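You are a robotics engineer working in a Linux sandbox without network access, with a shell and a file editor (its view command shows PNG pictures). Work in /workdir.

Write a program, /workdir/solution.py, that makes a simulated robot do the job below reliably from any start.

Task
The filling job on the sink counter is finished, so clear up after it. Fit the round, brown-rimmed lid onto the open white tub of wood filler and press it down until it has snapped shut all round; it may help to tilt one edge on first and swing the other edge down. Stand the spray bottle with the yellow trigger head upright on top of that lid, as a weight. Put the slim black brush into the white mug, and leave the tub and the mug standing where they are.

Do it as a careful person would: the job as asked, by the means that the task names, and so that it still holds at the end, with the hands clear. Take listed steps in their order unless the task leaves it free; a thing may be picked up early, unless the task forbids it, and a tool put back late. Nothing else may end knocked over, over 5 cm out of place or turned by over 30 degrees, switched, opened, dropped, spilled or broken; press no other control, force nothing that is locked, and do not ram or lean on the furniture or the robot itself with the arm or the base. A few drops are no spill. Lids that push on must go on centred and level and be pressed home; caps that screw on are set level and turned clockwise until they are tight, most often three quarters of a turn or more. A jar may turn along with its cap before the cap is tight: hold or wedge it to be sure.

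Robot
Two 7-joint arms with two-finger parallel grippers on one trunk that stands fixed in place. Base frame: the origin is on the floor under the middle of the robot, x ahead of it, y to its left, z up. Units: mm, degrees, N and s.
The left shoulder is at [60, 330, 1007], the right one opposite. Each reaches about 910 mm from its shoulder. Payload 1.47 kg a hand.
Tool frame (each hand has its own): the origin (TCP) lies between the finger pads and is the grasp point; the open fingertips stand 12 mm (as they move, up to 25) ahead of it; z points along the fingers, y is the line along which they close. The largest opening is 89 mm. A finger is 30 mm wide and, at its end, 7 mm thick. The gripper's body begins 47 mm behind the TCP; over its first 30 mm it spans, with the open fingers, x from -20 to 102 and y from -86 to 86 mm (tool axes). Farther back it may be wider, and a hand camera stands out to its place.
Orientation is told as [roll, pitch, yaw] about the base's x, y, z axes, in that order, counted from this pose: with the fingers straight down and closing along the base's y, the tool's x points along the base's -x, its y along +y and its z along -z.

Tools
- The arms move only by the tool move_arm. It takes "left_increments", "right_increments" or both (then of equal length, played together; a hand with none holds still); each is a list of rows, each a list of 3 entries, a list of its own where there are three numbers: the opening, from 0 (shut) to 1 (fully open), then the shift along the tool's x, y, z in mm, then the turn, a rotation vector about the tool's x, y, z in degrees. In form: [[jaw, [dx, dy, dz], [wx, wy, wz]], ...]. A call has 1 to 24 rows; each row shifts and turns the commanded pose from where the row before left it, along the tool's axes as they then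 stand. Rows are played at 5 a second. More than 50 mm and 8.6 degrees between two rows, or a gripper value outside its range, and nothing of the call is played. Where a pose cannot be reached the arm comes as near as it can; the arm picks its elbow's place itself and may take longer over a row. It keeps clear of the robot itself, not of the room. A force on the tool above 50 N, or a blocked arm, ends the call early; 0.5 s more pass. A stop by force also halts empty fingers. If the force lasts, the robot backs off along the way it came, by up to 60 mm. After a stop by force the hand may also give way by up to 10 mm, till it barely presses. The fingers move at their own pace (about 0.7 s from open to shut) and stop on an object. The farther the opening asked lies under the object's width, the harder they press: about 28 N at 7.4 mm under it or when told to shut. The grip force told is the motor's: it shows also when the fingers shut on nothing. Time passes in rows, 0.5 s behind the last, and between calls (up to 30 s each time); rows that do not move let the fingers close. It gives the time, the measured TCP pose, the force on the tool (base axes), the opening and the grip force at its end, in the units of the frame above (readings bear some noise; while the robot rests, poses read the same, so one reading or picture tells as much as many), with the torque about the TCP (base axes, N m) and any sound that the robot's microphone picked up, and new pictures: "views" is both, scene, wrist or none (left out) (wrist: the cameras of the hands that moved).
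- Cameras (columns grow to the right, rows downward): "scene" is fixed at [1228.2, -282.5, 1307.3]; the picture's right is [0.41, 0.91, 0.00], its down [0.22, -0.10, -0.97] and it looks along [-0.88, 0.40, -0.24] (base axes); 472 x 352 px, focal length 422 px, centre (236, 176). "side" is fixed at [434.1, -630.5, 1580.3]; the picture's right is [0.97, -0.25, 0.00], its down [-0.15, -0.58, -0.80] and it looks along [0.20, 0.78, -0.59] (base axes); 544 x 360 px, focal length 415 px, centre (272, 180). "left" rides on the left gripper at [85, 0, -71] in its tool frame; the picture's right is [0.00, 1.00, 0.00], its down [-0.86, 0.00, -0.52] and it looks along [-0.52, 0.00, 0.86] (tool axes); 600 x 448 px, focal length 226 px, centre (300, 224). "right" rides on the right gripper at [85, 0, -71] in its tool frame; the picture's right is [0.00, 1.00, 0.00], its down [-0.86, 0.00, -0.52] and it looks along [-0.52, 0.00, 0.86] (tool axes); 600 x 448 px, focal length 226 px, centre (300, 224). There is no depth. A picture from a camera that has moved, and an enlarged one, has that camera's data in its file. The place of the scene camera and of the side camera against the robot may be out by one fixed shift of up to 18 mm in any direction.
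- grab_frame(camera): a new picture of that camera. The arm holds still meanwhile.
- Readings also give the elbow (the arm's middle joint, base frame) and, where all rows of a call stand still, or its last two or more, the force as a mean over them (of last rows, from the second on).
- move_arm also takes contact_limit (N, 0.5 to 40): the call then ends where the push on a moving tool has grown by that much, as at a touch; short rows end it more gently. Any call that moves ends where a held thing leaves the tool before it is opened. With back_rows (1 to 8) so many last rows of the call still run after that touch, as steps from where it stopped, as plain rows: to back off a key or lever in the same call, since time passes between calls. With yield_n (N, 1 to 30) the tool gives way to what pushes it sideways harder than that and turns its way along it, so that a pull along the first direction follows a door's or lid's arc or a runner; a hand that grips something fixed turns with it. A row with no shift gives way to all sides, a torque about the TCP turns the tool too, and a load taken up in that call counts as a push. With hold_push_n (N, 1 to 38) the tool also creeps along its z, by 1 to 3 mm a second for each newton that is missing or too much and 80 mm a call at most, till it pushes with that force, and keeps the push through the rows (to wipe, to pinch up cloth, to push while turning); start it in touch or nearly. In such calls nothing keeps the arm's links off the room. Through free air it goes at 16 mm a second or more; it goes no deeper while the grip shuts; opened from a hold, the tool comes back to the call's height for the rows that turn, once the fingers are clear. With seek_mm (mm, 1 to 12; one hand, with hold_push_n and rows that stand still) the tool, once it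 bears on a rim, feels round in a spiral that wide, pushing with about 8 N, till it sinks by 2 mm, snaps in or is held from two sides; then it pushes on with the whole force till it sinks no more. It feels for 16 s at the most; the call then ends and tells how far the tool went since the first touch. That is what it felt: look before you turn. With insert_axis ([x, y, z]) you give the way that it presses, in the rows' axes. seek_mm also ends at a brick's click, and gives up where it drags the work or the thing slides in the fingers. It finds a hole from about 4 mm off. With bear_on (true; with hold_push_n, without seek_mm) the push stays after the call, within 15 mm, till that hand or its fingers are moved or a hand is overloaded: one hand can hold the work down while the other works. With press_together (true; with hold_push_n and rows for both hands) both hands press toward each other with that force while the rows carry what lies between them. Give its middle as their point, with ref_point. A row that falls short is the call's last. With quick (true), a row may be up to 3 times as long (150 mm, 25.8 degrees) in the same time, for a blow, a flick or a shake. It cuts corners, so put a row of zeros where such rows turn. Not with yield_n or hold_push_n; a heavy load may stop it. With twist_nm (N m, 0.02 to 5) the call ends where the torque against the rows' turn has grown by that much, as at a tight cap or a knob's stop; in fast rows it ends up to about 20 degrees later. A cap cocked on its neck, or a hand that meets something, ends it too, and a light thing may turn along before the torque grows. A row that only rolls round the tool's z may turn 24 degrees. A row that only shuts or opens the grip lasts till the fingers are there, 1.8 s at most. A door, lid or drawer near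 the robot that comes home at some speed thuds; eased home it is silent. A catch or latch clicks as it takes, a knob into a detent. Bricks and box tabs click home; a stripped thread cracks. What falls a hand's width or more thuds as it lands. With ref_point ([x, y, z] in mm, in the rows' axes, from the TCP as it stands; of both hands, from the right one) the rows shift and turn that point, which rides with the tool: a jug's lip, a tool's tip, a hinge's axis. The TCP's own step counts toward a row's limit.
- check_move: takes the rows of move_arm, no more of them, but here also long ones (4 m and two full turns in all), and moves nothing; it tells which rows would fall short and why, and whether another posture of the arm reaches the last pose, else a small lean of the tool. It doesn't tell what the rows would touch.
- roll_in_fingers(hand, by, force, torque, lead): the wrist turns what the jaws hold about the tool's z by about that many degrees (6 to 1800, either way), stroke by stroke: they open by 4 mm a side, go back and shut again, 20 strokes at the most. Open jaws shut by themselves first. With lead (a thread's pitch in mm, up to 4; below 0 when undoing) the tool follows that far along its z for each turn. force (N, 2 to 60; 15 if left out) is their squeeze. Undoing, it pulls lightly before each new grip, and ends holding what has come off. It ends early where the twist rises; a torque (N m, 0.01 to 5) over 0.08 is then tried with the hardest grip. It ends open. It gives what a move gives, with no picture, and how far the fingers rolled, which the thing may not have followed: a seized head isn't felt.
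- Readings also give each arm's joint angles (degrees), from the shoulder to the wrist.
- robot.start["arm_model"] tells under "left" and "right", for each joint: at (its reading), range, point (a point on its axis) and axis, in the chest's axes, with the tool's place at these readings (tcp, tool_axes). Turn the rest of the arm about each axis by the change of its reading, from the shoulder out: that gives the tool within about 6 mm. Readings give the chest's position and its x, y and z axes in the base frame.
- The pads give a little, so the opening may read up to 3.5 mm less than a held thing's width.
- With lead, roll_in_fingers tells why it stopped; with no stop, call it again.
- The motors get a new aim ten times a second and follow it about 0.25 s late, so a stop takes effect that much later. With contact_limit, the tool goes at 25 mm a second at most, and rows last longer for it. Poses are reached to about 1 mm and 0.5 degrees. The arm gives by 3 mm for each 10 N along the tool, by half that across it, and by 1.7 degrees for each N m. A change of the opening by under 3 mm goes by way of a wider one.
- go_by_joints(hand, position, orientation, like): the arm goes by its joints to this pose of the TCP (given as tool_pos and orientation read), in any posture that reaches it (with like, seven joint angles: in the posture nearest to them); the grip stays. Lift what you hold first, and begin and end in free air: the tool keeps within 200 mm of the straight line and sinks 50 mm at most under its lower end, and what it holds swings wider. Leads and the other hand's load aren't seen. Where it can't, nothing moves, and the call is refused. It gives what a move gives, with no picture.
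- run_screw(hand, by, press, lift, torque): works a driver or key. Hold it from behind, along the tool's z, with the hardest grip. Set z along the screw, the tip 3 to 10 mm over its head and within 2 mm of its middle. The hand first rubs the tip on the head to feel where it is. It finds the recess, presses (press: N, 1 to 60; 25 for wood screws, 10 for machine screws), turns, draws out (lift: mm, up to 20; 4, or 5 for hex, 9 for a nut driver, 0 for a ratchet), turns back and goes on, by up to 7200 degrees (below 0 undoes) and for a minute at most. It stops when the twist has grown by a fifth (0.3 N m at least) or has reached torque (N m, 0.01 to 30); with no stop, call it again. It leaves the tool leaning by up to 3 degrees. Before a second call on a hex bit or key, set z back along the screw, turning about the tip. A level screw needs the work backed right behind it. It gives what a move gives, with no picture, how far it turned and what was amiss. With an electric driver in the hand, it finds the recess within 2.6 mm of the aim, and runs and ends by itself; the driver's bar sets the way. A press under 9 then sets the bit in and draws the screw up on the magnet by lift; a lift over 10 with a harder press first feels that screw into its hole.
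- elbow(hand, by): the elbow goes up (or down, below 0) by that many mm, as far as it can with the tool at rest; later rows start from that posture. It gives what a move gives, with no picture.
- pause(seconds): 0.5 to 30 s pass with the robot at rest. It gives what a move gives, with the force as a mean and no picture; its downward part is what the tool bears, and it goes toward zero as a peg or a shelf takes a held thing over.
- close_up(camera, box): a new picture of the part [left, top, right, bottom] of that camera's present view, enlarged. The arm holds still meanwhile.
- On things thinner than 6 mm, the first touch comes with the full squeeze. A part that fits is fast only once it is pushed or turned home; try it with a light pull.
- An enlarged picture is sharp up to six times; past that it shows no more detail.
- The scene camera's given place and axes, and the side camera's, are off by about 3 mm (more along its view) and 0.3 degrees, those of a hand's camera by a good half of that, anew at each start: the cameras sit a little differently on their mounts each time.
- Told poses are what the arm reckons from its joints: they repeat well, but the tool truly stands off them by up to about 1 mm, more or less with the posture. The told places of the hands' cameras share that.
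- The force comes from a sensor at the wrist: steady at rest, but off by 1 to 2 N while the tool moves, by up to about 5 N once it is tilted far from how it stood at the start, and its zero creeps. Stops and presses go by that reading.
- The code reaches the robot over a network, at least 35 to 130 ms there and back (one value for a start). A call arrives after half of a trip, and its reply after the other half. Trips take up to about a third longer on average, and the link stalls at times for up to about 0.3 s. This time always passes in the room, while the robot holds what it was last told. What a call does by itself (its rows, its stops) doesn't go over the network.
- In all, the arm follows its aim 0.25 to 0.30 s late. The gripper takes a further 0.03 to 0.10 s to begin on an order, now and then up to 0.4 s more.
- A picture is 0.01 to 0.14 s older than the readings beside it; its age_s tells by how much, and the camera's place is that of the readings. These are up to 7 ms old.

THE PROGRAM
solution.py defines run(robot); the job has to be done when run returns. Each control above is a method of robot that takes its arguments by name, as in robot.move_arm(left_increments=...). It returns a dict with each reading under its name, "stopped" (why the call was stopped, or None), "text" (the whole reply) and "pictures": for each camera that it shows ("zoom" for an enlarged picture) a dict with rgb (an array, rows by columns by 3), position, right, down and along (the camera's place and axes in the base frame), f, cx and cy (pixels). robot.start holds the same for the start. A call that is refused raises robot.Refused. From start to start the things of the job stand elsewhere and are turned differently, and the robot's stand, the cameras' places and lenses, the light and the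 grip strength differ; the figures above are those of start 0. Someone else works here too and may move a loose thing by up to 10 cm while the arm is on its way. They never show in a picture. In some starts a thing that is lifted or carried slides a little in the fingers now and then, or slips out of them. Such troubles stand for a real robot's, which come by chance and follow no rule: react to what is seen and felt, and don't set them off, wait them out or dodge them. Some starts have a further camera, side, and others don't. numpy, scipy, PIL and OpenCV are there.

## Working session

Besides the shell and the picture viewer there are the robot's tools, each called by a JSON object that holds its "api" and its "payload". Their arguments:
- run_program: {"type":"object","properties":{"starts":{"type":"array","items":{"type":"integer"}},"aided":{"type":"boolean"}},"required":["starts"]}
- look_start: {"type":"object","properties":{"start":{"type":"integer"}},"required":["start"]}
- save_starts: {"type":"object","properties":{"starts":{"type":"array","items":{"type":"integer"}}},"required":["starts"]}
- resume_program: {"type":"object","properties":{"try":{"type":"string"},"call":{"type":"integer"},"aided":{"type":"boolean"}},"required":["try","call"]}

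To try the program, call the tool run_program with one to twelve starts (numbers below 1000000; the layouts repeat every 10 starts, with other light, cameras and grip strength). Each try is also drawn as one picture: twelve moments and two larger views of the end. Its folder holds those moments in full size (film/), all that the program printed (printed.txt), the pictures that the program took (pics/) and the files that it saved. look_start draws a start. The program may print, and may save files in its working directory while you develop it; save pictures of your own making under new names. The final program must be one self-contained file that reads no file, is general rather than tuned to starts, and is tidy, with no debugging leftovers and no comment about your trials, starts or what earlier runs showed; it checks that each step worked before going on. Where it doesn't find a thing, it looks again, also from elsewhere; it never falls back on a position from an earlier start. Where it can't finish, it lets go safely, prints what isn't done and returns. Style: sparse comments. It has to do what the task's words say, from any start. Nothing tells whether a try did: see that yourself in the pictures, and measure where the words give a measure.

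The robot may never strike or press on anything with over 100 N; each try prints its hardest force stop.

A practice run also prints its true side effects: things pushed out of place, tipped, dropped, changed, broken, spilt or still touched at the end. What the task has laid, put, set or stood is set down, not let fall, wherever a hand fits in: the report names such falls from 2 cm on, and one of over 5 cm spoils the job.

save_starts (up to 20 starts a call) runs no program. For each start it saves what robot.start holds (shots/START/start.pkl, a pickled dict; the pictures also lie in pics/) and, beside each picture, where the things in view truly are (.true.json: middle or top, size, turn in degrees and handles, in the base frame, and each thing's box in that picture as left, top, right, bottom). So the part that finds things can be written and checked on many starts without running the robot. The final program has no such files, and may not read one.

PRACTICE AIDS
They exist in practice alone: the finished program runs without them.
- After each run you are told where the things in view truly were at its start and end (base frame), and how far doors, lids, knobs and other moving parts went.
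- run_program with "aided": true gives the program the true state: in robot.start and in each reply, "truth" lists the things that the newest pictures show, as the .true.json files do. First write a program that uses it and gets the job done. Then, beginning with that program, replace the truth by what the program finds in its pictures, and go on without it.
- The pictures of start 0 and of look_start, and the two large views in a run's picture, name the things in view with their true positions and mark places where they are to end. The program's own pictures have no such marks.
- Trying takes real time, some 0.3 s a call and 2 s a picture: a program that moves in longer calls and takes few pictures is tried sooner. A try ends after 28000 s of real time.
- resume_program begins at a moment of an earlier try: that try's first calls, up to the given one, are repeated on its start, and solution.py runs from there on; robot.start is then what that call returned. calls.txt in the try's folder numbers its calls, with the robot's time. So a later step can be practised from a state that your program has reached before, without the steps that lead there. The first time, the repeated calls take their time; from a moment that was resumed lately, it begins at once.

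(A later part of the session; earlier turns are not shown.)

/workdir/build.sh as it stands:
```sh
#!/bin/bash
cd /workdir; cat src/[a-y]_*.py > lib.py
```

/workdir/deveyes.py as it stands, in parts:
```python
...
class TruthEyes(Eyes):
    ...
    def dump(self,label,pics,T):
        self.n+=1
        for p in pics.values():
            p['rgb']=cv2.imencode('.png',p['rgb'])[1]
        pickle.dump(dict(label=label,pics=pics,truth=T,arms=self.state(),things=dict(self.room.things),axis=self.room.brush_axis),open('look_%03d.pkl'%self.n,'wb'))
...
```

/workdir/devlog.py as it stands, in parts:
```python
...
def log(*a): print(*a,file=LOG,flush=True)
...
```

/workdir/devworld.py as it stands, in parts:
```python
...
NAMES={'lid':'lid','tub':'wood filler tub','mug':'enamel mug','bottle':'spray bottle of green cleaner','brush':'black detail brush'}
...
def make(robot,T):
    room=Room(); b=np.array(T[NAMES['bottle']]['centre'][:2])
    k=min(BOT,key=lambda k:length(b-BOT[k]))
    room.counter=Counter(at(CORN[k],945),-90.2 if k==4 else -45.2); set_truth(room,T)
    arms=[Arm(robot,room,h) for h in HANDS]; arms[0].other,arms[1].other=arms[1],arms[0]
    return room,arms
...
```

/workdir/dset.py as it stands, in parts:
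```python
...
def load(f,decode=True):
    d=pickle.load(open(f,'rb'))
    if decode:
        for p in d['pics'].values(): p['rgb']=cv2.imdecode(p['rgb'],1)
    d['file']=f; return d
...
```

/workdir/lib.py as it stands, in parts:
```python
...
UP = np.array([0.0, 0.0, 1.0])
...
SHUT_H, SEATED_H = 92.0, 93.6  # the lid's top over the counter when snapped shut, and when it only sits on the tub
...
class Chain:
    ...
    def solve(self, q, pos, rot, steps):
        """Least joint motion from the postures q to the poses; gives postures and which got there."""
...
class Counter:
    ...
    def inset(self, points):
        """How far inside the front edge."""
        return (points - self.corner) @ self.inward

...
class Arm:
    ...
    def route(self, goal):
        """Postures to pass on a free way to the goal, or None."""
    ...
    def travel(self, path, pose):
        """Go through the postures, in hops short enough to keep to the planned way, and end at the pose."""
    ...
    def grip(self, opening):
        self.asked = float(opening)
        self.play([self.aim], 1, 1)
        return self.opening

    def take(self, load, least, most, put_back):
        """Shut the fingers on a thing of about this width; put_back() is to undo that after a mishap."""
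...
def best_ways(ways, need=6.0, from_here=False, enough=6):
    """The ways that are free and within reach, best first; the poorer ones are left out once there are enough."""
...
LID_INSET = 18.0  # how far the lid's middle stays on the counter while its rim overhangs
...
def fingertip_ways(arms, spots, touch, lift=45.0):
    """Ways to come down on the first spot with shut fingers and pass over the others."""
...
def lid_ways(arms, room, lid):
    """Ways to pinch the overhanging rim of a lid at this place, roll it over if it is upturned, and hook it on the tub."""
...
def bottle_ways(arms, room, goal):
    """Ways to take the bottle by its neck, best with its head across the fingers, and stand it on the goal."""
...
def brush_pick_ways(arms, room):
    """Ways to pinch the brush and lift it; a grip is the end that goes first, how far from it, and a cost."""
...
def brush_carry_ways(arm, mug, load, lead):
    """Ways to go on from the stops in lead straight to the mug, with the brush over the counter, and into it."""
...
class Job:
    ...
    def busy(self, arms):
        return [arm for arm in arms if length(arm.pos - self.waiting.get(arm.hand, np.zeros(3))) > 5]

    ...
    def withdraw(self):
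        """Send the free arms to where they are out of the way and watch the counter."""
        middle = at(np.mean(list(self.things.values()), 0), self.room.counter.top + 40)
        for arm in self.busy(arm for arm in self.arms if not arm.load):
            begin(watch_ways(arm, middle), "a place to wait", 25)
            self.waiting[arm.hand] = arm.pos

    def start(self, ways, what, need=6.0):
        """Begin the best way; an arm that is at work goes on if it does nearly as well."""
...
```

```bash
cd /workdir; cat src/f_eyes.py
```

```text
# ---------------------------------------------------------------- finding things

# The ways that each thing can rest: its outline then, and its height over the counter.
RESTS = {"lid": [(lid_outline, 0), (rim_outline, 0), (shut_outline, SHUT_H - LID_H)],
         "tub": [(tub_outline, 0)], "mug": [(mug_outline, 0)], "bottle": [(bottle_outline, 0), (bottle_outline, SHUT_H)],
         "brush": [(functools.partial(brush_outline, bristles=(0, y, z)), BRUSH_R + PROP * (z < 0))
                   for y, z in ((-1, 0), (1, 0), (0, -1))]}
TURNS = {"bottle": range(0, 360, 30), "brush": range(0, 360, 6)}
EXTENTS = {"lid": (LID_R, -10, 20), "tub": (TUB_R, 0, TUB_H), "mug": (MUG_R, 40, MUG_H + 10),
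           "bottle": (45, 190, BOTTLE_H + 10), "brush": (BRUSH_L / 2, -5, 5)}
LIKELY, SURE, PLAIN = 0.3, 0.55, 1.6  # merits from which a sight counts, needs no wider search, and has no rival


def merit_of(shares):
    """How well an outline fits, from its shares in each view."""
    each = shares[:, 1] - 0.3 * shares[:, 0]
    return float(np.sum(np.where(each > 0, each, each / 2)))


class Sight:
    """An outline fitted to the views, from a peak of the search."""

    upturned, low_side = False, None

    def __init__(self, views, outline, peak, height_doubt=0.01):
        _, place, degrees, shifts = peak
        x, self.shifts, shares = fit(views, lambda x: [(outline, (x[:3], turn(UP, x[3])))], [*place, degrees],
                                     [30, 30, height_doubt, 20], shifts)
        self.views, self.foot, self.degrees, self.shares = views, x[:3], x[3], shares[:, 0]
        self.upturned, self.base = outline is rim_outline, self.foot
        self.outline = outline  #dbg
        self.merit = merit_of(self.shares) * (0.6 if self.upturned else 1)  # the rim alone fits either way up


class AskewSight(Sight):
    """The lid lying loose on the tub (its base), with a tilt and a place of its own."""

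    def __init__(self, views, peak, tub):
        def parts(x):
            axes = Rotation.from_rotvec([-x[4], x[3], 0], degrees=True).as_matrix()
            return [(lid_outline, (x[:3], axes)), (wall_outline, (at(x[5:], tub[2]), np.eye(3)))]

        x, self.shifts, shares = fit(views, parts, [*peak[1], 0, 0, *tub[:2]], [30, 30, 3, 5, 5, 15, 15], peak[3],
                                     (9, 6, 4, 2.5, 1.5, 1.5))
        self.views, self.foot, self.base, self.shares = views, x[:3], at(x[5:], tub[2]), shares.mean(1)
        self.low_side = unit(at(x[3:5], 1e-6))
        self.merit = merit_of(self.shares) * 0.8 * (length(x[3:5]) > 2.5)
        self.x = x  #dbg


def best_sight(sights):
    return max(sights, key=lambda sight: sight.merit, default=None)


def pose_scores(views, outline, poses):
    """How well the outline shows at each pose."""
    nudges, scores = box_points((-1, -1, -1), (1, 1, 1), 1), np.zeros(len(poses))
    for view, (i, pose) in itertools.product(views, enumerate(poses)):
        agree, seen = Probes(view, outline, pose).score(nudges * view.doubt, 4)
        scores[i] += (agree - 0.2 * seen).max()
    return scores


class Eyes:
    """Takes the pictures and keeps the room's things where they are seen."""

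    def __init__(self, robot, room, arms):
        self.robot, self.room = robot, room
        self.arms = {arm.hand: arm for arm in arms}
        self.first = robot.start["pictures"]
        self.mounts, self.offsets = {}, {}
        room.cameras = [np.array(picture["position"]) for camera, picture in self.first.items() if camera not in HANDS]
        for hand, arm in self.arms.items():
            picture = self.first[hand]
            axes = np.array([picture["right"], picture["down"], picture["along"]])
            self.mounts[hand] = ((picture["position"] - arm.pos) @ arm.rot, axes @ arm.rot)
        self.overview = [self.view(camera, picture) for camera, picture in self.first.items()]

    def view(self, camera, picture, skip=()):
        view = View(picture, camera, 2.0 if camera in self.arms else 4.0 if camera in self.offsets else 10.0)
        view.offset = self.offsets.get(camera, 0)
        view.eye = view.eye - view.offset
        view.hide([solid for arm in self.arms.values() for solid in arm.solids()] + self.room.solids(skip))
        return view

    def lens(self, camera):
        """The camera as it stands now, with its first picture."""
        picture = dict(self.first[camera])
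        if camera in self.arms:
            arm, (place, axes) = self.arms[camera], self.mounts[camera]
            picture["position"] = arm.pos + arm.rot @ place
            picture["right"], picture["down"], picture["along"] = axes @ arm.rot.T
        return picture

    def look(self, points, skip):
        """New views, enlarged on the points, from the cameras that show some of them."""
        views = []
        for camera in self.first:
            view = self.view(camera, self.lens(camera), skip)
            if view.shown(points) < 0.1:
                continue
            pixels = view.pixels(points)
            pixels = np.clip(pixels[pixels[:, 0] > -1e4], 0, view.size)
            low, high = pixels.min(0), pixels.max(0)
            half = view.size / 2 * np.clip(((high - low) / view.size).max(), 1 / 5, 1)
            middle = np.clip((low + high) / 2, half, view.size - half)
            box = np.round(np.concatenate([middle - half, middle + half])).astype(int).tolist()
            views.append(self.view(camera, self.robot.close_up(camera=camera, box=box)["pictures"]["zoom"], skip))
        return views

    def look_at(self, name, middle, reach):
        radius, low, high = EXTENTS[name]
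        points = [ring(middle + UP * h, (radius + reach) * share) for h in (low, high) for share in (0.3, 0.65, 1)]
        return self.look(np.vstack(points), (name, "tub") if name == "lid" else (name,))

    def spot(self, name, views, middle, reach):
        """The best sight of the thing within reach of middle, in any way that it can rest."""
        counter, sights = self.room.counter, []
        for outline, height in RESTS[name]:
            if (reach > 50 or abs(counter.top + height - middle[2]) < 20) and all(sight.merit < PLAIN for sight in sights):
                peaks = search(views, outline, at(middle, counter.top + height), reach, TURNS.get(name, (0,)), 4.0,
                               lambda places: counter.margin(places) > (-25 if name == "lid" else 15))
                sights += [Sight(views, outline, peak) for peak in peaks if peak[0] > peaks[0][0] / 2]
        tub = self.room.things["tub"]
        if name == "lid" and length(tub + UP * TUB_H - middle) < reach + 45 and all(sight.merit < 1 for sight in sights):
            sights += [AskewSight(views, peak, tub) for peak in search(views, lid_outline, tub + UP * (TUB_H - 2), 32)[:1]]
        return best_sight(sights)

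    def note(self, name, sight):
        if name == "mug" and length(sight.foot - self.room.things["mug"]) > 12:
            self.room.handle = None
        self.room.things[name] = sight.foot
        if name == "brush":
            self.room.brush_axis = unit(heading(sight.degrees) * BRUSH_L / 2 + UP * (sight.foot[2] - self.room.counter.top - BRUSH_R))
        if name == "bottle":
            self.room.trigger = heading(sight.degrees)
        if name == "lid":
            self.room.upturned, self.room.low_side = sight.upturned, sight.low_side
            if sight.foot[2] > self.room.counter.top + TUB_H / 2:
                self.room.things["tub"] = at(sight.base, self.room.counter.top)

    def calibrate(self, sight):
        """Learn how far off the fixed cameras stand from a thing that a hand's camera has seen too."""
        good = {view.camera: view.offset + shift for view, shift, share in zip(sight.views, sight.shifts, sight.shares)
                if share[1] > 0.6}
        if good.keys() & self.arms.keys():
            self.offsets.update({camera: offset for camera, offset in good.items() if camera not in self.arms})

    def find(self, name, everywhere=False):
        """Look for the thing where it was, then round that place; tells whether it was found."""
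        counter, last = self.room.counter, self.room.things.get(name)
        sight = None if last is None else self.spot(name, self.look_at(name, last, 25), last, 16)
        if not sight or sight.merit < SURE or length(sight.foot - last) > 7:
            middle, reach = (counter.corner + counter.axes @ [-130, 290, 0], 380) if everywhere or last is None else (last, 130)
            sight = self.spot(name, self.look_at(name, middle, reach), middle, reach) or sight
            if not sight or sight.merit < LIKELY / 2:
                return False
            sight = self.spot(name, self.look_at(name, sight.foot, 25), sight.foot, 16)
        if not sight or sight.merit < LIKELY:
            return False
        self.note(name, sight)
        self.calibrate(sight)
        return True

    def look_over(self):
        """Bring the places of the standing things up to date."""
        for name in ("tub", "mug", "bottle"):
            self.find(name)
        if self.room.handle is None:
            self.find_handle()

    def gather(self, cameras):
        """Add whole pictures to the overview."""
        self.overview += [self.view(camera, self.robot.grab_frame(camera=camera)["pictures"][camera]) for camera in cameras]

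    def survey(self):
        """Find the counter and what stands on it in the overview; tells whether that worked."""
        def in_reach(places):
            return (places[..., 0] > -100) & (np.abs(np.hypot(places[..., 0], places[..., 1]) - 650) < 350)

        views = self.overview
        peaks = [peak for z in range(800, 1100, 30) for peak in search(views, lid_outline, at((200, 0), z), 850, (0,), 8, in_reach)]
        if not peaks:
            return False
        sights = {"lid": Sight(views, lid_outline, max(peaks, key=lambda peak: peak[0]), 30)}
        for name in ("tub", "mug", "bottle"):
            outline = RESTS[name][0][0]
            peaks = search(views, outline, sights["lid"].foot, 650, TURNS.get(name, (0,))[::2], 6, in_reach)
            sights[name] = best_sight(Sight(views, outline, peak) for peak in peaks)
        self.log = sights  #dbg
        if not all(sight and sight.merit > SURE for sight in sights.values()):
            return False
        self.room.things.update({name: sight.foot for name, sight in sights.items()})
        self.calibrate(sights["lid"])
        for view in views:
            view.hide(self.room.solids(()))
            view.eye = view.eye - self.offsets.get(view.camera, 0)
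        self.room.counter = find_counter(views, sights["lid"].foot, list(self.room.things.values()))
        return True

    def place_counter(self):
        self.room.counter = fit_counter(self.overview, self.room.counter)

    def find_handle(self):
        """Note the way that the mug's handle points, if one way stands out."""
        mug, bearings = self.room.things["mug"], np.arange(0, 360, 10)
        views = self.look(np.vstack([ring(mug + UP * h, 85) for h in (0, MUG_H)]), ())
        scores = pose_scores(views, handle_outline, [(mug, turn(UP, bearing)) for bearing in bearings])
        if scores.max() > np.roll(scores, -scores.argmax())[3:-2].max() + 0.2:
            self.room.handle = heading(bearings[scores.argmax()])

    def held_lid(self, arm):
        """See how the held lid hangs (middle and droop, as for hooked_pose); tells whether the tub is seen under it."""
        ahead, tub, load = arm.rot[:, 2], self.room.things["tub"], arm.load
        level = tool_axes(np.cross(ahead, np.cross(UP, ahead)), ahead)

        def lid(x):
            axes = turn(level[:, 1], x[3]) @ level
            return [(lid_outline, (arm.pos + arm.rot @ x[:3] - ahead * LID_R + axes @ [LID_R, 0, -LID_H / 2], axes))]

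        def both(x):
            return lid(x) + [(tub_outline, (at(x[4:], tub[2]), np.eye(3)))]

        rim = ring(arm.pos + arm.rot @ PINCH, LID_R + 12)
        views = self.look(np.vstack([rim + UP * 12, rim - UP * 80, ring(tub, TUB_R + 12)]), ("lid", "tub"))
        doubts, reaches = [3, 1.5, 4, 8, 15, 15], (9, 6, 4, 2.5, 1.5, 1.5)
        fits = [fit(views, lid, [*PINCH, droop], doubts[:4], np.zeros((len(views), 3)), reaches) for droop in range(0, 105, 8)]
        x, shifts, shares = max(fits, key=lambda found: merit_of(found[2][:, 0]))
        self.log = x, shares, views, lid, shifts  #dbg
        if merit_of(shares[:, 0]) < LIKELY:
            raise Failed("the lid is not seen in the fingers")
        load.middle, load.droop = x[:3], x[3]
        for peak in search(views, tub_outline, tub, 24)[:1]:
            x, _, shares = fit(views, both, [*PINCH, load.droop, *peak[1][:2]], doubts, shifts, reaches[1:])
            self.log = x, shares, views, both, _  #dbg
            if min(merit_of(shares[:, 0]), merit_of(shares[:, 1])) > LIKELY:
                load.middle, load.droop, self.room.things["tub"] = x[:3], x[3], at(x[4:], tub[2])
                return True
        return False

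    def held_brush(self, arm):
        """See how far the brush has swung between the fingers; gives that angle and turns the load by it."""
        points = arm.load.points
        axis = unit(points[0] - points[-1])
        pivot = points[0] + axis * (([0, 0, tip_reach(arm.opening) - 5] - points[0]) @ axis)
        swings = np.array([swing for swing in range(-90, 91, 3) if swing == 0 or (turn([0, 1, 0], swing) @ axis)[2] > -0.35])
        tips = np.array([turn([0, 1, 0], swing) @ (points[0] - pivot) for swing in swings])
        lines = arm.pos + (pivot + tips[:, None] * np.linspace(0.25, 1.2, 20)[:, None]) @ arm.rot.T
        shaft, end, beyond = lines[:, :15], lines[:, 11:15], lines[:, 16:]
        views = [view for view in self.look(np.vstack(lines[:, ::3]), ("brush",)) if view.camera != arm.hand]
        poses = [(arm.pos + arm.rot @ pivot, arm.rot @ tool_axes([0, 1, 0], tip)) for tip in tips]
        scores = -np.minimum(0.02 * np.abs(swings), 0.15 + 0.003 * np.abs(swings))
        for view in views:
            edges = pose_scores([view], lambda eye: shaft_outline(eye, 10, length(tips[0]) - 8), poses)
            support = edges + 0.5 * view.dark_share(shaft) + 0.4 * view.dark_share(end)
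            scores += support - 0.6 * np.maximum(support, 0.5) * view.dark_share(beyond)  # the brush does not run on
        swing = swings[scores.argmax()] if scores.max() > 0.45 else 0
        arm.load.points = pivot + (points - pivot) @ turn([0, 1, 0], swing).T
        self.log = scores.max(), swing  #dbg
        return abs(swing)

    def brush_in_mug(self):
        """Whether two cameras see the brush leaning on the mug's rim from inside."""
        rim = self.room.things["mug"] + UP * MUG_H
        views = self.look(np.vstack([ring(rim + UP * h, r) for h in (-20, 50) for r in (20, 80)]), ("mug", "brush"))
        axes = np.array([turn(UP, bearing) @ turn([0, 1, 0], -slope)[:, 0]
                         for bearing, slope in itertools.product(range(0, 360, 5), (40, 48, 56, 64))])
        lines = (rim + unit(axes * [1, 1, 0]) * 36)[:, None] + axes[:, None] * np.linspace(-14, 32, 9)[:, None]
        shares = np.sort([view.dark_share(lines) for view in views], 0)
        self.log = shares[-2].max() if len(views) > 1 else 0  #dbg
        return len(views) > 1 and shares[-2].max() > 0.48
```

```bash
cd /workdir; for r in 062_start93 063_start98 064_start98 065_start98; do echo == $r; ls runs/$r; head -c 2500 runs/$r/printed.txt; done; cat calls.py
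```

```text
== 062_start93
calls.txt
film
film.png
printed.txt
solution.py
clock: 111.8
left_tool_pos: [207.7, 77.1, 1405.5]
left_orientation: [-19.8, -44.3, 18.4]
left_ft_force: [-0.3, 0.2, -0.2]
left_moment: [-0.04, -0.05, -0.03]
left_opening: 29.6
left_grasp_force: 0.1
left_joint angles: [122.2, -26.5, -7.3, 81.1, -62.0, 122.6, -90.7]
left_elbow: [110.2, 397.0, 1293.0]
left hand out of reach, approached as far as the arm can: row 3 (row 3: the arm would meet the robot's body; short by 8.0 mm and 2.0 degrees)
right_tool_pos: [288.8, -208.4, 1346.5]
right_orientation: [-0.2, -30.6, 28.1]
right_ft_force: [0.1, -0.1, 0.0]
right_moment: [0.0, 0.02, 0.0]
right_opening: 88.9
right_grasp_force: 0.1
right_joint angles: [82.6, -47.5, -12.0, 95.2, -31.2, 105.5, -150.9]
right_elbow: [47.9, -511.1, 1243.0]
left joints allow a turn about the tool's z of: [80.0, -280.0]
chest position: [-0.1, -0.2, 1007.0]
chest axes: [[1.0, 0.0, 0.0001], [0.0, 1.0, 0.0001], [-0.0001, -0.0001, 1.0]]
== 063_start98
calls.txt
film
film.png
printed.txt
solution.py
clock: 310.2
left_tool_pos: [303.1, 223.3, 1357.2]
left_orientation: [0.3, -35.8, -43.3]
left_ft_force: [-0.3, 0.6, -0.3]
left_moment: [-0.09, -0.05, -0.04]
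left_opening: 88.9
left_grasp_force: 0.1
left_joint angles: [-6.2, -43.0, 2.2, 96.8, 27.2, 98.8, 143.3]
left_elbow: [-100.2, 310.0, 1257.1]
right_tool_pos: [548.6, -229.9, 1221.4]
right_orientation: [-117.3, 90.0, 98.0]
right_ft_force: [0.6, 0.5, 0.1]
right_moment: [-0.02, 0.01, -0.05]
right_opening: 76.3
right_grasp_force: 0.1
right_joint angles: [-112.0, 38.8, 114.2, 141.7, -54.3, -27.7, 13.0]
right_elbow: [41.9, -503.2, 1249.1]
right joints allow a turn about the tool's z of: [330.0, -220.0]
chest position: [-0.1, -0.1, 1007.1]
chest axes: [[1.0, 0.0, 0.0], [0.0, 1.0, 0.0], [0.0, 0.0, 1.0]]
== 064_start98
calls.txt
film
film.png
printed.txt
solution.py
clock: 313.3
left_tool_pos: [303.0, 223.4, 1357.2]
left_orientation: [0.3, -35.8, -43.3]
left_ft_force: [-0.3, 0.3, 0.1]
left_moment: [-0.04, -0.01, -0.01]
left_opening: 88.9
left_grasp_force: 0.1
left_joint angles: [-6.2, -43.0, 2.2, 96.8, 27.2, 98.8, 143.4]
left_elbow: [-100.2, 310.0, 1257.1]
right_tool_pos: [436.7, -217.8, 1325.8]
right_orientation: [-58.8, 88.0, 163.6]
right_ft_force: [0.7, -0.2, -0.2]
right_moment: [-0.01, -0.02, 0.08]
right_opening: 76.3
right_grasp_force: 0.1
right_joint angles: [-154.9, 33.5, 147.6, 123.8, -104.2, -43.9, 86.5]
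right_elbow: [-41.1, -408.2, 1276.1]
chest position: [-0.2, 0.0, 1007.1]
chest axes: [[1.0, 0.0, 0.0], [0.0, 1.0, -0.0001], [0.0, 0.0001, 1.0]]
== 065_start98
calls.txt
film
film.png
printed.txt
solution.py
clock: 317.6
left_tool_pos: [303.1, 223.3, 1357.2]
left_orientation: [0.3, -35.8, -43.3]
left_ft_force: [-0.6, 0.3, -0.2]
left_moment: [-0.05, -0.08, -0.01]
left_opening: 88.9
left_grasp_force: 0.1
left_joint angles: [-6.2, -43.0, 2.2, 96.9, 27.2, 98.8, 143.3]
left_elbow: [-100.2, 310.0, 1257.1]
right_tool_pos: [298.0, -343.8, 1354.3]
right_orientation: [178.1, 89.9, 33.4]
right_ft_force: [0.7, -0.3, 0.1]
right_moment: [-0.02, 0.01, 0.07]
right_opening: 76.3
right_grasp_force: 0.1
right_joint angles: [-43.7, -34.1, -15.5, 123.3, -98.4, -91.9, 89.8]
right_elbow: [-38.1, -256.2, 1278.1]
chest position: [-0.1, -0.1, 1007.1]
chest axes: [[1.0, -0.0001, 0.0], [0.0001, 1.0, 0.0], [0.0, 0.0, 1.0]]
import sys,re,glob,os
r=glob.glob('/workdir/runs/'+sys.argv[1])[0]; a,b=int(sys.argv[2]),int(sys.argv[3]); out=[]; last=None
for l in open(r+'/calls.txt'):
    p=l.split()
    if not p[0].isdigit() or not a<=int(p[0])<=b: continue
    if p[3]=='close_up' and last=='close_up': continue
    last=p[3]; out.append('%s:%.0f%s'%(p[0],float(p[1]),p[3][0]))
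print(' '.join(out))
```

```bash
cd /workdir; for r in 061_start93 061_start95 061_start96 061_start98; do echo == $r; grep -n "go_by_joints\|refus\|Refus" runs/$r/calls.txt | head -5; done; sed -n 220,236p runs/061_start98/calls.txt | cut -c1-400; python -c "
import pickle
S=pickle.load(open('runs/061_start98/start.pkl','rb')); print(S['arm_model']); print(S['text'][:1500])"
```

```text
== 061_start93
9:9 41.1 s go_by_joints
10:10 42.7 s go_by_joints
11:11 44.7 s go_by_joints
12:12 46.4 s go_by_joints
40:40 77.7 s go_by_joints
== 061_start95
9:9 41.9 s go_by_joints
10:10 43.5 s go_by_joints
11:11 45.1 s go_by_joints
39:39 91.8 s go_by_joints
40:40 93.4 s go_by_joints
== 061_start96
9:9 41.3 s go_by_joints
10:10 43.0 s go_by_joints
11:11 44.6 s go_by_joints
43:43 92.4 s go_by_joints
44:44 94.0 s go_by_joints
== 061_start98
9:9 40.6 s go_by_joints
10:10 42.7 s go_by_joints
11:11 44.5 s go_by_joints
12:12 46.2 s go_by_joints
13:13 48.0 s go_by_joints
220 304.1 s pause
221 304.2 s close_up
222 304.3 s close_up
223 304.4 s close_up
224 306.6 s move_arm
225 307.8 s pause
226 310.2 s move_arm
227 313.3 s go_by_joints
228 317.5 s go_by_joints
229 322.7 s move_arm
230 325.1 s go_by_joints
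231 326.9 s go_by_joints
232 328.6 s go_by_joints
233 329.8 s go_by_joints
234 330.8 s move_arm
235 330.9 s close_up
236 331.1 s close_up
{'left': {'at': [41.25, -11.12, 3.76, 80.78, 0.84, 110.38, -134.78], 'range': [[-175.0, 175.0], [-116.0, 118.0], [-175.0, 175.0], [-3.0, 181.0], [-175.0, 175.0], [-95.0, 178.0], [-175.0, 175.0]], 'point': [[60.0, 330.0, 0.0], [60.0, 330.0, 0.0], [17.5, 367.3, 287.5], [53.9, 330.8, 297.6], [260.5, 121.2, 489.2], [260.5, 121.2, 489.2], [313.8, 67.3, 392.1]], 'axis': [[0.0, 0.0, -1.0], [0.6594, 0.7518, 0.0], [0.1451, -0.1272, -0.9812], [0.7063, 0.7078, 0.0126], [-0.6607, 0.6655, -0.3472], [0.7099, 0.7043, -0.0011], [0.0016, -0.0001, 1.0]], 'slides': [False, False, False, False, False, False, False], 'tcp': [313.6, 67.3, 242.3], 'tool_axes': [[-1.0, 0.0002, 0.0016], [0.0002, 1.0, 0.0], [-0.0016, 0.0001, -1.0]]}, 'right': {'at': [56.86, -22.9, -11.29, 71.75, -5.76, 130.59, -137.32], 'range': [[-175.0, 175.0], [-116.0, 118.0], [-175.0, 175.0], [-3.0, 181.0], [-175.0, 175.0], [-95.0, 178.0], [-175.0, 175.0]], 'point': [[60.0, -330.0, 0.0], [60.0, -330.0, 0.0], [-2.3, -425.4, 269.9], [32.2, -391.4, 289.9], [191.8, -254.8, 571.4], [191.8, -254.8, 571.4], [247.6, -203.3, 474.4]], 'axis': [[0.0, 0.0, 1.0], [-0.8373, 0.5467, 0.0], [-0.2127, -0.3258, 0.9212], [-0.7225, 0.6871, 0.0762], [0.5581, 0.5148, 0.6508], [-0.6779, 0.7352, -0.0001], [0.0001, 0.0, -1.0]], 'slides': [False, False, False, False, False, False, False], 'tcp': [247.7, -203.3, 324.6], 'tool_axes': [[-1.0, -0.0001, -0.0001], [-0.0001, 1.0, 0.0], [0.0001, 0.0, -1.0]]}}
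clock: 0.0
left_tool_pos: [313.4, 67.4, 1249.3]
left_orientation: [0.0, 0.1, 0.0]
left_ft_force: [0.0, 0.0, 0.0]
left_moment: [0.0, 0.0, 0.0]
left_opening: 88.9
left_grasp_force: 0.0
left_joint angles: [41.3, -11.1, 3.8, 80.8, 0.8, 110.4, -134.8]
left_elbow: [54.0, 330.9, 1304.9]
right_tool_pos: [247.7, -203.3, 1331.5]
right_orientation: [0.0, 0.0, 0.0]
right_ft_force: [0.0, 0.0, 0.0]
right_moment: [0.0, 0.0, 0.0]
right_opening: 88.9
right_grasp_force: 0.0
right_joint angles: [56.9, -22.9, -11.3, 71.8, -5.8, 130.6, -137.3]
right_elbow: [32.0, -390.9, 1296.9]
chest position: [-0.1, -0.1, 1007.1]
chest axes: [[1.0, 0.0, 0.0], [0.0, 1.0, 0.0], [0.0, 0.0, 1.0]]
```

```bash
cd /workdir; cat t_plan.py | head -50; cat devworld.py; ls runs/061_start93 | head -30; grep -v "^  " runs/061_start93/log.txt | head -30
```

```text
from devworld import *
import pickle,json,sys,time,lib
np.set_printoptions(precision=0,suppress=True)
def setup(s):
    S=pickle.load(open('/workdir/shots/%d/start.pkl'%s,'rb')); T={}
    for c in S['pictures']: T.update({t['name']:t for t in json.load(open('/workdir/shots/%d/pics/000_%s.true.json'%(s,c)))['things']})
    r=Fake(S); r.Refused=KeyError
    room,_=make(r,T); job=Job(r); job.room.counter=room.counter; job.things.update(room.things); job.room.brush_axis=room.brush_axis
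    job.room.handle=heading(T[NAMES['mug']]['yaw'])
    middle=at(np.mean(list(job.things.values()),0),985)
    for a in job.arms: put(a,best_ways(watch_ways(a,middle),25)[0].posture)
    return job
def put(a,q):
    a.posture=q; p,R=a.chain.forward(q[None])[:2]; a.pos,a.rot=p[0],R[0]; a.aim=(p[0],R[0])
RAD={'lid':58,'tub':56,'mug':47,'bottle':44,'brush':12}
def shuffle(job,name,rng,far=100):
    room=job.room; old=room.things[name]
    for _ in range(500):
        p=old+heading(rng.uniform(0,360))*rng.uniform(40,far); ax=heading(rng.uniform(0,360))
        pts=p+(np.linspace(-72,72,7)[:,None]*ax if name=='brush' else np.zeros((1,3)))
        if room.counter.margin(pts).min()<RAD[name]+3: continue
        if all((room.thing_distance(k,pts+UP*4).min() if k=='brush' else np.linalg.norm((pts-room.things[k])[:,:2],axis=1).min()-RAD[k])>RAD[name]+3 for k in room.things if k!=name and not(name=='tub' and k=='lid' and room.things['lid'][2]>1000)):
            room.things[name]=p
            if name=='brush': room.brush_axis=ax
            return True
def shut(job): job.things['lid']=job.things['tub']+UP*(SHUT_H-LID_H)
if __name__=='__main__':
  what=sys.argv[1]; n=int(sys.argv[2]); rng=np.random.default_rng(int(sys.argv[3]))
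  for s in range(int(sys.argv[4]),int(sys.argv[5])):
    for k in range(n):
        job=setup(s); t0=time.time(); moved=''
        if what=='brush':
            shut(job); job.things['bottle']=job.things['tub']+UP*SHUT_H
            if k: moved=('brush','brush','mug')[k%3]; shuffle(job,moved,rng)
            try:
                w=job.brush_way()
                if not w:
                    moved2=None
                    for pick in best_ways(brush_pick_ways(job.arms,job.room,ANY_GRIPS),5)[:10]:
                        ws=best_ways(brush_shift_ways(job.room,pick),5,enough=1)
                        if ws: moved2=ws[0].by; break
                    if moved2 is None: raise Failed('no shift %s %s'%(length((job.things['brush']-job.things['mug'])[:2]),job.room.counter.local(job.things['brush']+np.array([[-72],[72]])*job.room.brush_axis)[:,:2].ravel()))
                    print('   shift',moved2); job.things['brush']=job.things['brush']+moved2; w=job.brush_way()
                    if not w: raise Failed('after shift')
                out=(w.arm.hand,w.grip,len(w.stops),round(w.worth),round(angle_between(w.stops[1].pose[1],w.stops[-1].pose[1])))
            except Failed as e: out='FAIL %s'%e
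        if what=='bottle':
            if k: moved=('bottle','bottle','tub')[k%3]; shuffle(job,moved,rng)
            shut(job); w=best_ways(bottle_ways(job.arms,job.room,job.things['tub']+UP*SHUT_H),4)
            out=(w[0].arm.hand,len(w),round(w[0].worth),'head',round(azimuth(w[0].stops[1].pose[1][:,2])-job.room.counter.degrees)) if w else 'FAIL'
from lib import *
CORN={0:(435,-319),1:(432,-385),2:(405,-359),3:(400,-355),4:(94,-535),5:(403,-356),6:(403,-354),7:(470,-357),8:(372,-390),9:(401,-356)}
BOT={0:(662,207),1:(617,182),2:(611,188),3:(572,175),4:(615,-320),5:(624,175),6:(630,169),7:(695,175),8:(590,138),9:(578,181)}
NAMES={'lid':'lid','tub':'wood filler tub','mug':'enamel mug','bottle':'spray bottle of green cleaner','brush':'black detail brush'}
def set_truth(room,T):
    for k,n in NAMES.items():
        if n in T:
            room.things[k]=at(T[n]['centre'],T[n]['foot_top_z'][0])
            if k=='mug': room.things[k]-=heading(T[n]['yaw'])*15
            if k=='brush': room.brush_axis=heading(T[n]['yaw']); room.things[k][2]=950; room.things[k]+=np.cross(UP,room.brush_axis)*6.8-room.brush_axis*3.5
def make(robot,T):
    room=Room(); b=np.array(T[NAMES['bottle']]['centre'][:2])
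    k=min(BOT,key=lambda k:length(b-BOT[k]))
    room.counter=Counter(at(CORN[k],945),-90.2 if k==4 else -45.2); set_truth(room,T)
    arms=[Arm(robot,room,h) for h in HANDS]; arms[0].other,arms[1].other=arms[1],arms[0]
    return room,arms
class Fake:
    def __init__(s,start): s.start=start
def park(arm):
    sg=1 if arm.hand=='left' else -1
    q,ok=arm.chain.solve(arm.posture[None],np.array([200,sg*480,1300.]),turn(UP,sg*30)@TOOL_DOWN,30)
    arm.posture=q[0]; p,R=arm.chain.forward(q)[:2]; arm.pos,arm.rot=p[0],R[0]; arm.aim=(p[0],R[0])
import devlib
np.set_printoptions(precision=1,suppress=True)
def tr(reply): return {t['name']:t for t in reply['truth']}
def ring(c,r,n=12): return np.array([c+heading(a)*r for a in np.arange(0,360,360/n)])
def snap(robot,P,r,label,cams=('scene','side'),names=('lid','tub')):
    for c in cams:
        if c in robot.start['pictures']:
            pic=robot.start['pictures'][c]; u=devlib.proj(pic,P); H,W=pic['rgb'].shape[:2]; s=pic['f']*r/((np.asarray(P)-pic['position'])@pic['along'])
            sx=min(s*W/H,W/2); sy=sx*H/W
            cx=np.clip(u[0],sx,W-sx); cy=np.clip(u[1],sy,H-sy)
            rep=robot.close_up(camera=c,box=[int(cx-sx),int(cy-sy),int(cx+sx),int(cy+sy)])
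    T=tr(rep)
    print(label,[(n,T[NAMES[n]]['centre'],T[NAMES[n]]['tilt'],T[NAMES[n]]['foot_top_z']) for n in names if NAMES[n] in T])
    return T
def extra(rep):
    return [l for l in rep['text'].split('\n') if not l.startswith(('left_','right_','clock','chest','left joints','right joints'))]
def rest(arm):
    sg=1 if arm.hand=='left' else -1
    begin([Way(arm,[Stop(np.array([x,sg*y,1300.]),turn(UP,sg*yaw)@TOOL_DOWN,arm.asked)]) for x in (200,280) for y in (330,420,500) for yaw in (0,30)],'rest',25)
def tip_ways(arms,points,lift=35,touch=('lid',)):
    ways=[]
    for arm in arms:
        out=unit(at(points[0]-arm.chain.shoulder,0))
        for lean in (0,15,30):
            for yaw in range(-90,91,30):
                R=turn(np.cross(UP,out),-lean)@turn(UP,azimuth(out)+yaw)@TOOL_DOWN
                low=max(np.array([[x,y,24.8] for x in(-15,15) for y in (-7,7)])@-R[2]); off=-R[:,2]*24.8; off[2]=low
                st=[Stop(points[0]+off+UP*lift,R,0)]+[Stop(p+off,R,0,touch) for p in points]+[Stop(points[-1]+off+UP*lift,R,0,touch)]
                ways.append(Way(arm,st,lean*.3+abs(yaw)*.03,off=off))
    return ways
calls.txt
film
film.png
log.txt
look_001.pkl
look_002.pkl
look_003.pkl
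look_004.pkl
look_005.pkl
look_006.pkl
look_007.pkl
look_008.pkl
look_009.pkl
look_010.pkl
look_011.pkl
look_012.pkl
look_013.pkl
look_014.pkl
look_015.pkl
look_016.pkl
look_017.pkl
look_018.pkl
look_019.pkl
look_020.pkl
look_021.pkl
look_022.pkl
look_023.pkl
look_024.pkl
look_025.pkl
look_026.pkl
>> NO SIDE
survey lid (array([ 490.6, -246.3,  943.6]), 4.2, array([ 0.6, -1.3, -1.7]))
survey tub (array([ 625.8, -172.8,  943.6]), 2.8, array([ 1.8, -0.8, -1.4]))
survey mug (array([742.7, -51.5, 943.6]), 2.42, array([ 3.5, -0.5, -1.4]))
survey bottle (array([576.7, 176.4, 943.6]), 1.49, array([ 4.7,  1.4, -1.4]))
offsets {'scene': array([-10.2,   5.1,   7. ])}
counter [ 403.8 -355.3  943.6] -45.4
counter [ 403.  -354.8  944.4] -45.4
>> 112s #71 the left hand did not get there (out of reach)
>> 139s #92 the left hand did not get there (out of reach)
>> 237s #171 rim [93.5 93.6 93.5 93.7]
>> 277s #200 pressed [92.9 92.9 93.  93.2 93. ] snap
>> 319s #241 swing [-0.5 -1.4  0. ] True 47.1
>> 322s #243 swing [1.2 0.2 0. ] True 46.4
>> 324s #245 swing [1.2 0.2 0. ] True 46.4
>> 327s #247 swing [2.9 2.3 0. ] True 46.4
>> 330s #249 swing [-0.8 -0.6  0. ] True 46.4
>> 332s #251 swing [-3.   1.6  0. ] True 46.4
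>> 335s #253 swing [-4.6  0.5  0. ] True 46.4
>> 338s #255 swing [-4.4  0.9  0. ] True 46.4
>> 347s #261 lowered 21.59984186786096 [ 1.  -1.   1.9] 46.4
>> 348s #265 down [ 0.5 -0.2 13.6]
>> 390s #308 brush (1, 136, 15, 0, -1) left [0.4 0.  1. ]
>> 403s #313 the brush slipped out of the fingers
>> 452s #358 brush (1, 118, 0, 0, 1) left [ 0.1 -0.1  0.9]
>> 473s #371 in mug True [3.2 0.2 2.1] 8.7
>> 491s #402 Done: shutting the tub.
>> 491s #402 Done: standing the bottle on the lid.
>> 491s #402 Done: putting the brush into the mug.
```

```bash
cd /workdir; cat > stress.py <<'E'
import sys; sys.path.insert(0,'/workdir')
from devlog import *
from devlog import log
import lib
class HopSpy(Spy):
    rows=[]
    def go_by_joints(s,**kw):
        before=s.job.eyes.arms[kw['hand']].posture; other=s.job.eyes.arms[kw['hand']].other.posture
        try: rep=s._r.go_by_joints(**kw)
        except s.Refused as e:
            log('REFUSED',kw['hand'],np.degrees(before).round(),np.round(kw['like']),np.round(kw['position']),e); s.rows.append((kw['hand'],before,np.radians(kw['like']),None,other,str(e))); raise
        q=np.array(rep[kw['hand']+'_joint angles']); d=np.abs(q-kw['like']).max(); s.rows.append((kw['hand'],before,np.radians(kw['like']),np.radians(q),other,rep['stopped']))
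        if d>12: log('OFF',kw['hand'],np.degrees(before).round(),np.round(kw['like']),q.round(),np.round(kw['position']),'%.1f s'%(rep['clock']-s.clock))
        s.take(rep); return rep
def run(robot,N=45):
    spy=HopSpy(robot); job=spy.job=lib.Job(spy); T=dict(spy.T)
    for c in robot.start['pictures']: T.update({t['name']:t for t in robot.grab_frame(camera=c)['truth']})
    if len([n for n in NAMES.values() if n in T])<5: print('missing'); return
    room,_=make(robot,T); job.room.counter=room.counter; job.things.update(room.things); job.room.brush_axis=room.brush_axis
    rng=np.random.default_rng(int(robot.start['pictures']['scene']['rgb'].sum())); C=job.room.counter
    for a in job.arms: a.random=np.random.default_rng(rng.integers(1e9))
    pickle.dump({k:v for k,v in robot.start.items() if k!='pictures'},open('start.pkl','wb'))
    job.withdraw(); job.room.variety=12; bad=0
    for i in range(N):
        kind=('touch','pinch','hooked','press','bottle','left','brush','drop')[i%8]; lid=job.things['lid']
        spot=lid+C.inward*(LID_INSET-C.inset(lid)); tub=job.things['tub']
        if kind=='touch': ways=fingertip_ways(job.arms,[lid+UP*20,spot+UP*20],['lid'])
        if kind in('pinch','hooked'): ways=lid_ways(job.arms,job.room,spot)
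        if kind=='press': ways=fingertip_ways(job.arms,[tub+UP*100],['lid','tub'])
        if kind in('bottle','left'): ways=bottle_ways(job.arms,job.room,tub+UP*SHUT_H)
        if kind in('brush','drop'): ways=brush_pick_ways(job.arms,job.room)
        try:
            if kind in('hooked','left','drop'):
                w=best_ways(ways,0 if kind=='hooked' else 3)
                if not w: continue
                w=w[0]; q=w.posture[None]
                if kind=='drop':
                    w=best_ways(brush_carry_ways(w.arm,job.things['mug'],w.load,w.stops),3,enough=1)
                    if not w: continue
                    w=w[0]; q=w.posture[None]
                for p in w.poses: q=w.arm.chain.solve(q,p[0][None],p[1][None],5)[0]
                pose=(w.poses[-1][0]+UP*25,w.poses[-1][1]); q=w.arm.chain.solve(q,pose[0][None],pose[1][None],9)[0]
                if [w.arm]!=job.busy(job.arms): job.withdraw()
                w.arm.grip(w.stops[-1].opening); path=w.arm.route(q[0])
                if path: w.arm.travel(path,pose)
            else:
                if rng.random()<.5: job.withdraw()
                job.start(ways,kind,3)
        except job.mishaps as e:
            log(i,kind,e); bad+=1
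            try: job.withdraw()
            except job.mishaps as e: log('stuck',e)
    pickle.dump(spy.rows,open('hops.pkl','wb'))
    print(len(spy.rows),'hops; refused',sum(r[3] is None for r in spy.rows),'off',sum(r[3] is not None and np.abs(r[3]-r[2]).max()>.2 for r in spy.rows),'bad',bad)
E
./build.sh; cp stress.py solution.py
```

```text
(no output)
```

{"api": "run_program", "payload": {"starts": [93,98,95,94], "aided": true}}

```text
start 93: the program ran to its end; ended at 535 s after 274 calls; force stops 0; side effects: none; picture: runs/066_start93/film.png
truly, at the start (base frame, mm): wood filler tub middle [624.0, -172.0, 990.0], turned 120.0 degrees; spray bottle of green cleaner middle [572.0, 175.0, 1064.0], turned -45.0 degrees; lid middle [490.0, -245.0, 950.0], turned -45.0 degrees; black detail brush middle [549.0, 35.0, 949.0], turned -92.0 degrees; enamel mug middle [740.0, -36.0, 985.0], turned 87.0 degrees; spray trigger middle [552.0, 195.0, 1196.0], turned to -0.0 degrees (shut 0.0, open 18.0); spray head middle [567.0, 180.0, 1100.0], turned -45.0 degrees
truly, at the end (base frame, mm): wood filler tub middle [624.0, -172.0, 990.0], turned 120.0 degrees; spray bottle of green cleaner middle [535.0, 213.0, 1064.0], turned -54.0 degrees; lid middle [490.0, -245.0, 950.0], turned -45.0 degrees; black detail brush middle [549.0, 35.0, 949.0], turned -92.0 degrees; enamel mug middle [740.0, -36.0, 985.0], turned 87.0 degrees; spray head middle [530.0, 219.0, 1100.0], turned -54.0 degrees; spray trigger middle [518.0, 236.0, 1196.0], turned to -0.0 degrees (shut 0.0, open 18.0)
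truly, parts that move: spray trigger turns from 0 (shut) to 18 (open) degrees: -0 at the start, -0 to -0 on the way, -0 at the end; swing spout turns from -35 (shut) to 70 (open) degrees: 0 at the start, 0 to 0 on the way, 0 at the end; hot tap turns from 0 (shut) to 85 (open) degrees: 0 at the start, 0 to 0 on the way, 0 at the end
201 hops; refused 10 off 4 bad 5

start 98: the program ran to its end; ended at 503 s after 264 calls; force stops 0; side effects: none; picture: runs/066_start98/film.png
truly, at the start (base frame, mm): wood filler tub middle [628.0, -175.0, 990.0], turned -45.0 degrees; spray bottle of green cleaner middle [590.0, 138.0, 1064.0], turned -45.0 degrees; lid middle [508.0, -281.0, 950.0], turned -45.0 degrees; black detail brush middle [563.0, -109.0, 949.0], turned 43.0 degrees; enamel mug middle [695.0, -45.0, 985.0], turned -45.0 degrees; spray trigger middle [570.0, 158.0, 1196.0], turned to -0.0 degrees (shut 0.0, open 18.0); spray head middle [585.0, 143.0, 1100.0], turned -45.0 degrees
truly, at the end (base frame, mm): wood filler tub middle [628.0, -175.0, 990.0], turned -45.0 degrees; spray bottle of green cleaner middle [601.0, 135.0, 1064.0], turned -35.0 degrees; lid middle [508.0, -281.0, 950.0], turned -45.0 degrees; black detail brush middle [563.0, -109.0, 949.0], turned 43.0 degrees; enamel mug middle [695.0, -45.0, 985.0], turned -45.0 degrees; spray trigger middle [577.0, 152.0, 1196.0], turned to -0.0 degrees (shut 0.0, open 18.0); spray head middle [595.0, 139.0, 1100.0], turned -35.0 degrees
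truly, parts that move: spray trigger turns from 0 (shut) to 18 (open) degrees: -0 at the start, -0 to -0 on the way, -0 at the end; swing spout turns from -35 (shut) to 70 (open) degrees: 0 at the start, 0 to 0 on the way, 0 at the end; hot tap turns from 0 (shut) to 85 (open) degrees: 0 at the start, 0 to 0 on the way, 0 at the end; cold tap turns from 0 (shut) to 85 (open) degrees: 0 at the start, 0 to 0 on the way, 0 at the end
189 hops; refused 6 off 9 bad 3

start 95: the program ran to its end; ended at 549 s after 269 calls; force stops 0; side effects: none; picture: runs/066_start95/film.png
truly, at the start (base frame, mm): wood filler tub middle [662.0, -139.0, 990.0], turned -45.0 degrees; spray bottle of green cleaner middle [624.0, 175.0, 1064.0], turned -45.0 degrees; lid middle [542.0, -245.0, 950.0], turned -45.0 degrees; black detail brush middle [548.0, 50.0, 949.0], turned -175.0 degrees; enamel mug middle [768.0, -23.0, 985.0], turned 89.0 degrees; spray trigger middle [604.0, 195.0, 1196.0], turned to -0.0 degrees (shut 0.0, open 18.0); spray head middle [619.0, 180.0, 1100.0], turned -45.0 degrees
truly, at the end (base frame, mm): wood filler tub middle [662.0, -139.0, 990.0], turned -45.0 degrees; spray bottle of green cleaner middle [565.0, 239.0, 1064.0], turned -53.0 degrees; lid middle [542.0, -245.0, 950.0], turned -45.0 degrees; black detail brush middle [548.0, 50.0, 949.0], turned -175.0 degrees; enamel mug middle [768.0, -23.0, 985.0], turned 89.0 degrees; spray head middle [560.0, 245.0, 1100.0], turned -53.0 degrees; spray trigger middle [547.0, 262.0, 1196.0], turned to -0.0 degrees (shut 0.0, open 18.0)
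truly, parts that move: spray trigger turns from 0 (shut) to 18 (open) degrees: -0 at the start, -0 to -0 on the way, -0 at the end; swing spout turns from -35 (shut) to 70 (open) degrees: 0 at the start, 0 to 0 on the way, 0 at the end; hot tap turns from 0 (shut) to 85 (open) degrees: 0 at the start, 0 to 0 on the way, 0 at the end; cold tap turns from 0 (shut) to 85 (open) degrees: 0 at the start, 0 to 0 on the way, 0 at the end
202 hops; refused 3 off 13 bad 1

start 94: the program ran to its end; ended at 419 s after 194 calls; force stops 0; side effects: spray bottle tipped; spray bottle on the floor; spray head on the floor; spray head was dropped, not set down; picture: runs/066_start94/film.png
truly, at the start (base frame, mm): wood filler tub middle [420.0, -569.0, 990.0], turned -90.0 degrees; spray bottle of green cleaner middle [615.0, -320.0, 1064.0], turned -90.0 degrees; lid middle [260.0, -559.0, 950.0], turned -90.0 degrees; black detail brush middle [438.0, -374.0, 949.0], turned 101.0 degrees; enamel mug middle [560.0, -524.0, 985.0], turned -90.0 degrees; spray head middle [615.0, -313.0, 1100.0], turned -90.0 degrees; spray trigger middle [615.0, -291.0, 1196.0], turned to -0.0 degrees (shut 0.0, open 18.0)
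truly, at the end (base frame, mm): wood filler tub middle [420.0, -569.0, 990.0], turned -90.0 degrees; spray bottle of green cleaner middle [835.0, 45.0, 40.0], turned 38.0 degrees; lid middle [260.0, -559.0, 950.0], turned -90.0 degrees; black detail brush middle [495.0, -356.0, 949.0], turned 85.0 degrees; enamel mug middle [560.0, -524.0, 985.0], turned -90.0 degrees
truly, parts that move: spray trigger turns from 0 (shut) to 18 (open) degrees: -0 at the start, -0 to -0 on the way, -0 at the end; swing spout turns from -35 (shut) to 70 (open) degrees: 0 at the start, 0 to 0 on the way, 0 at the end; hot tap turns from 0 (shut) to 85 (open) degrees: 0 at the start, 0 to 0 on the way, 0 at the end; cold tap turns from 0 (shut) to 85 (open) degrees: 0 at the start, 0 to 0 on the way, 0 at the end
140 hops; refused 1 off 8 bad 6
```

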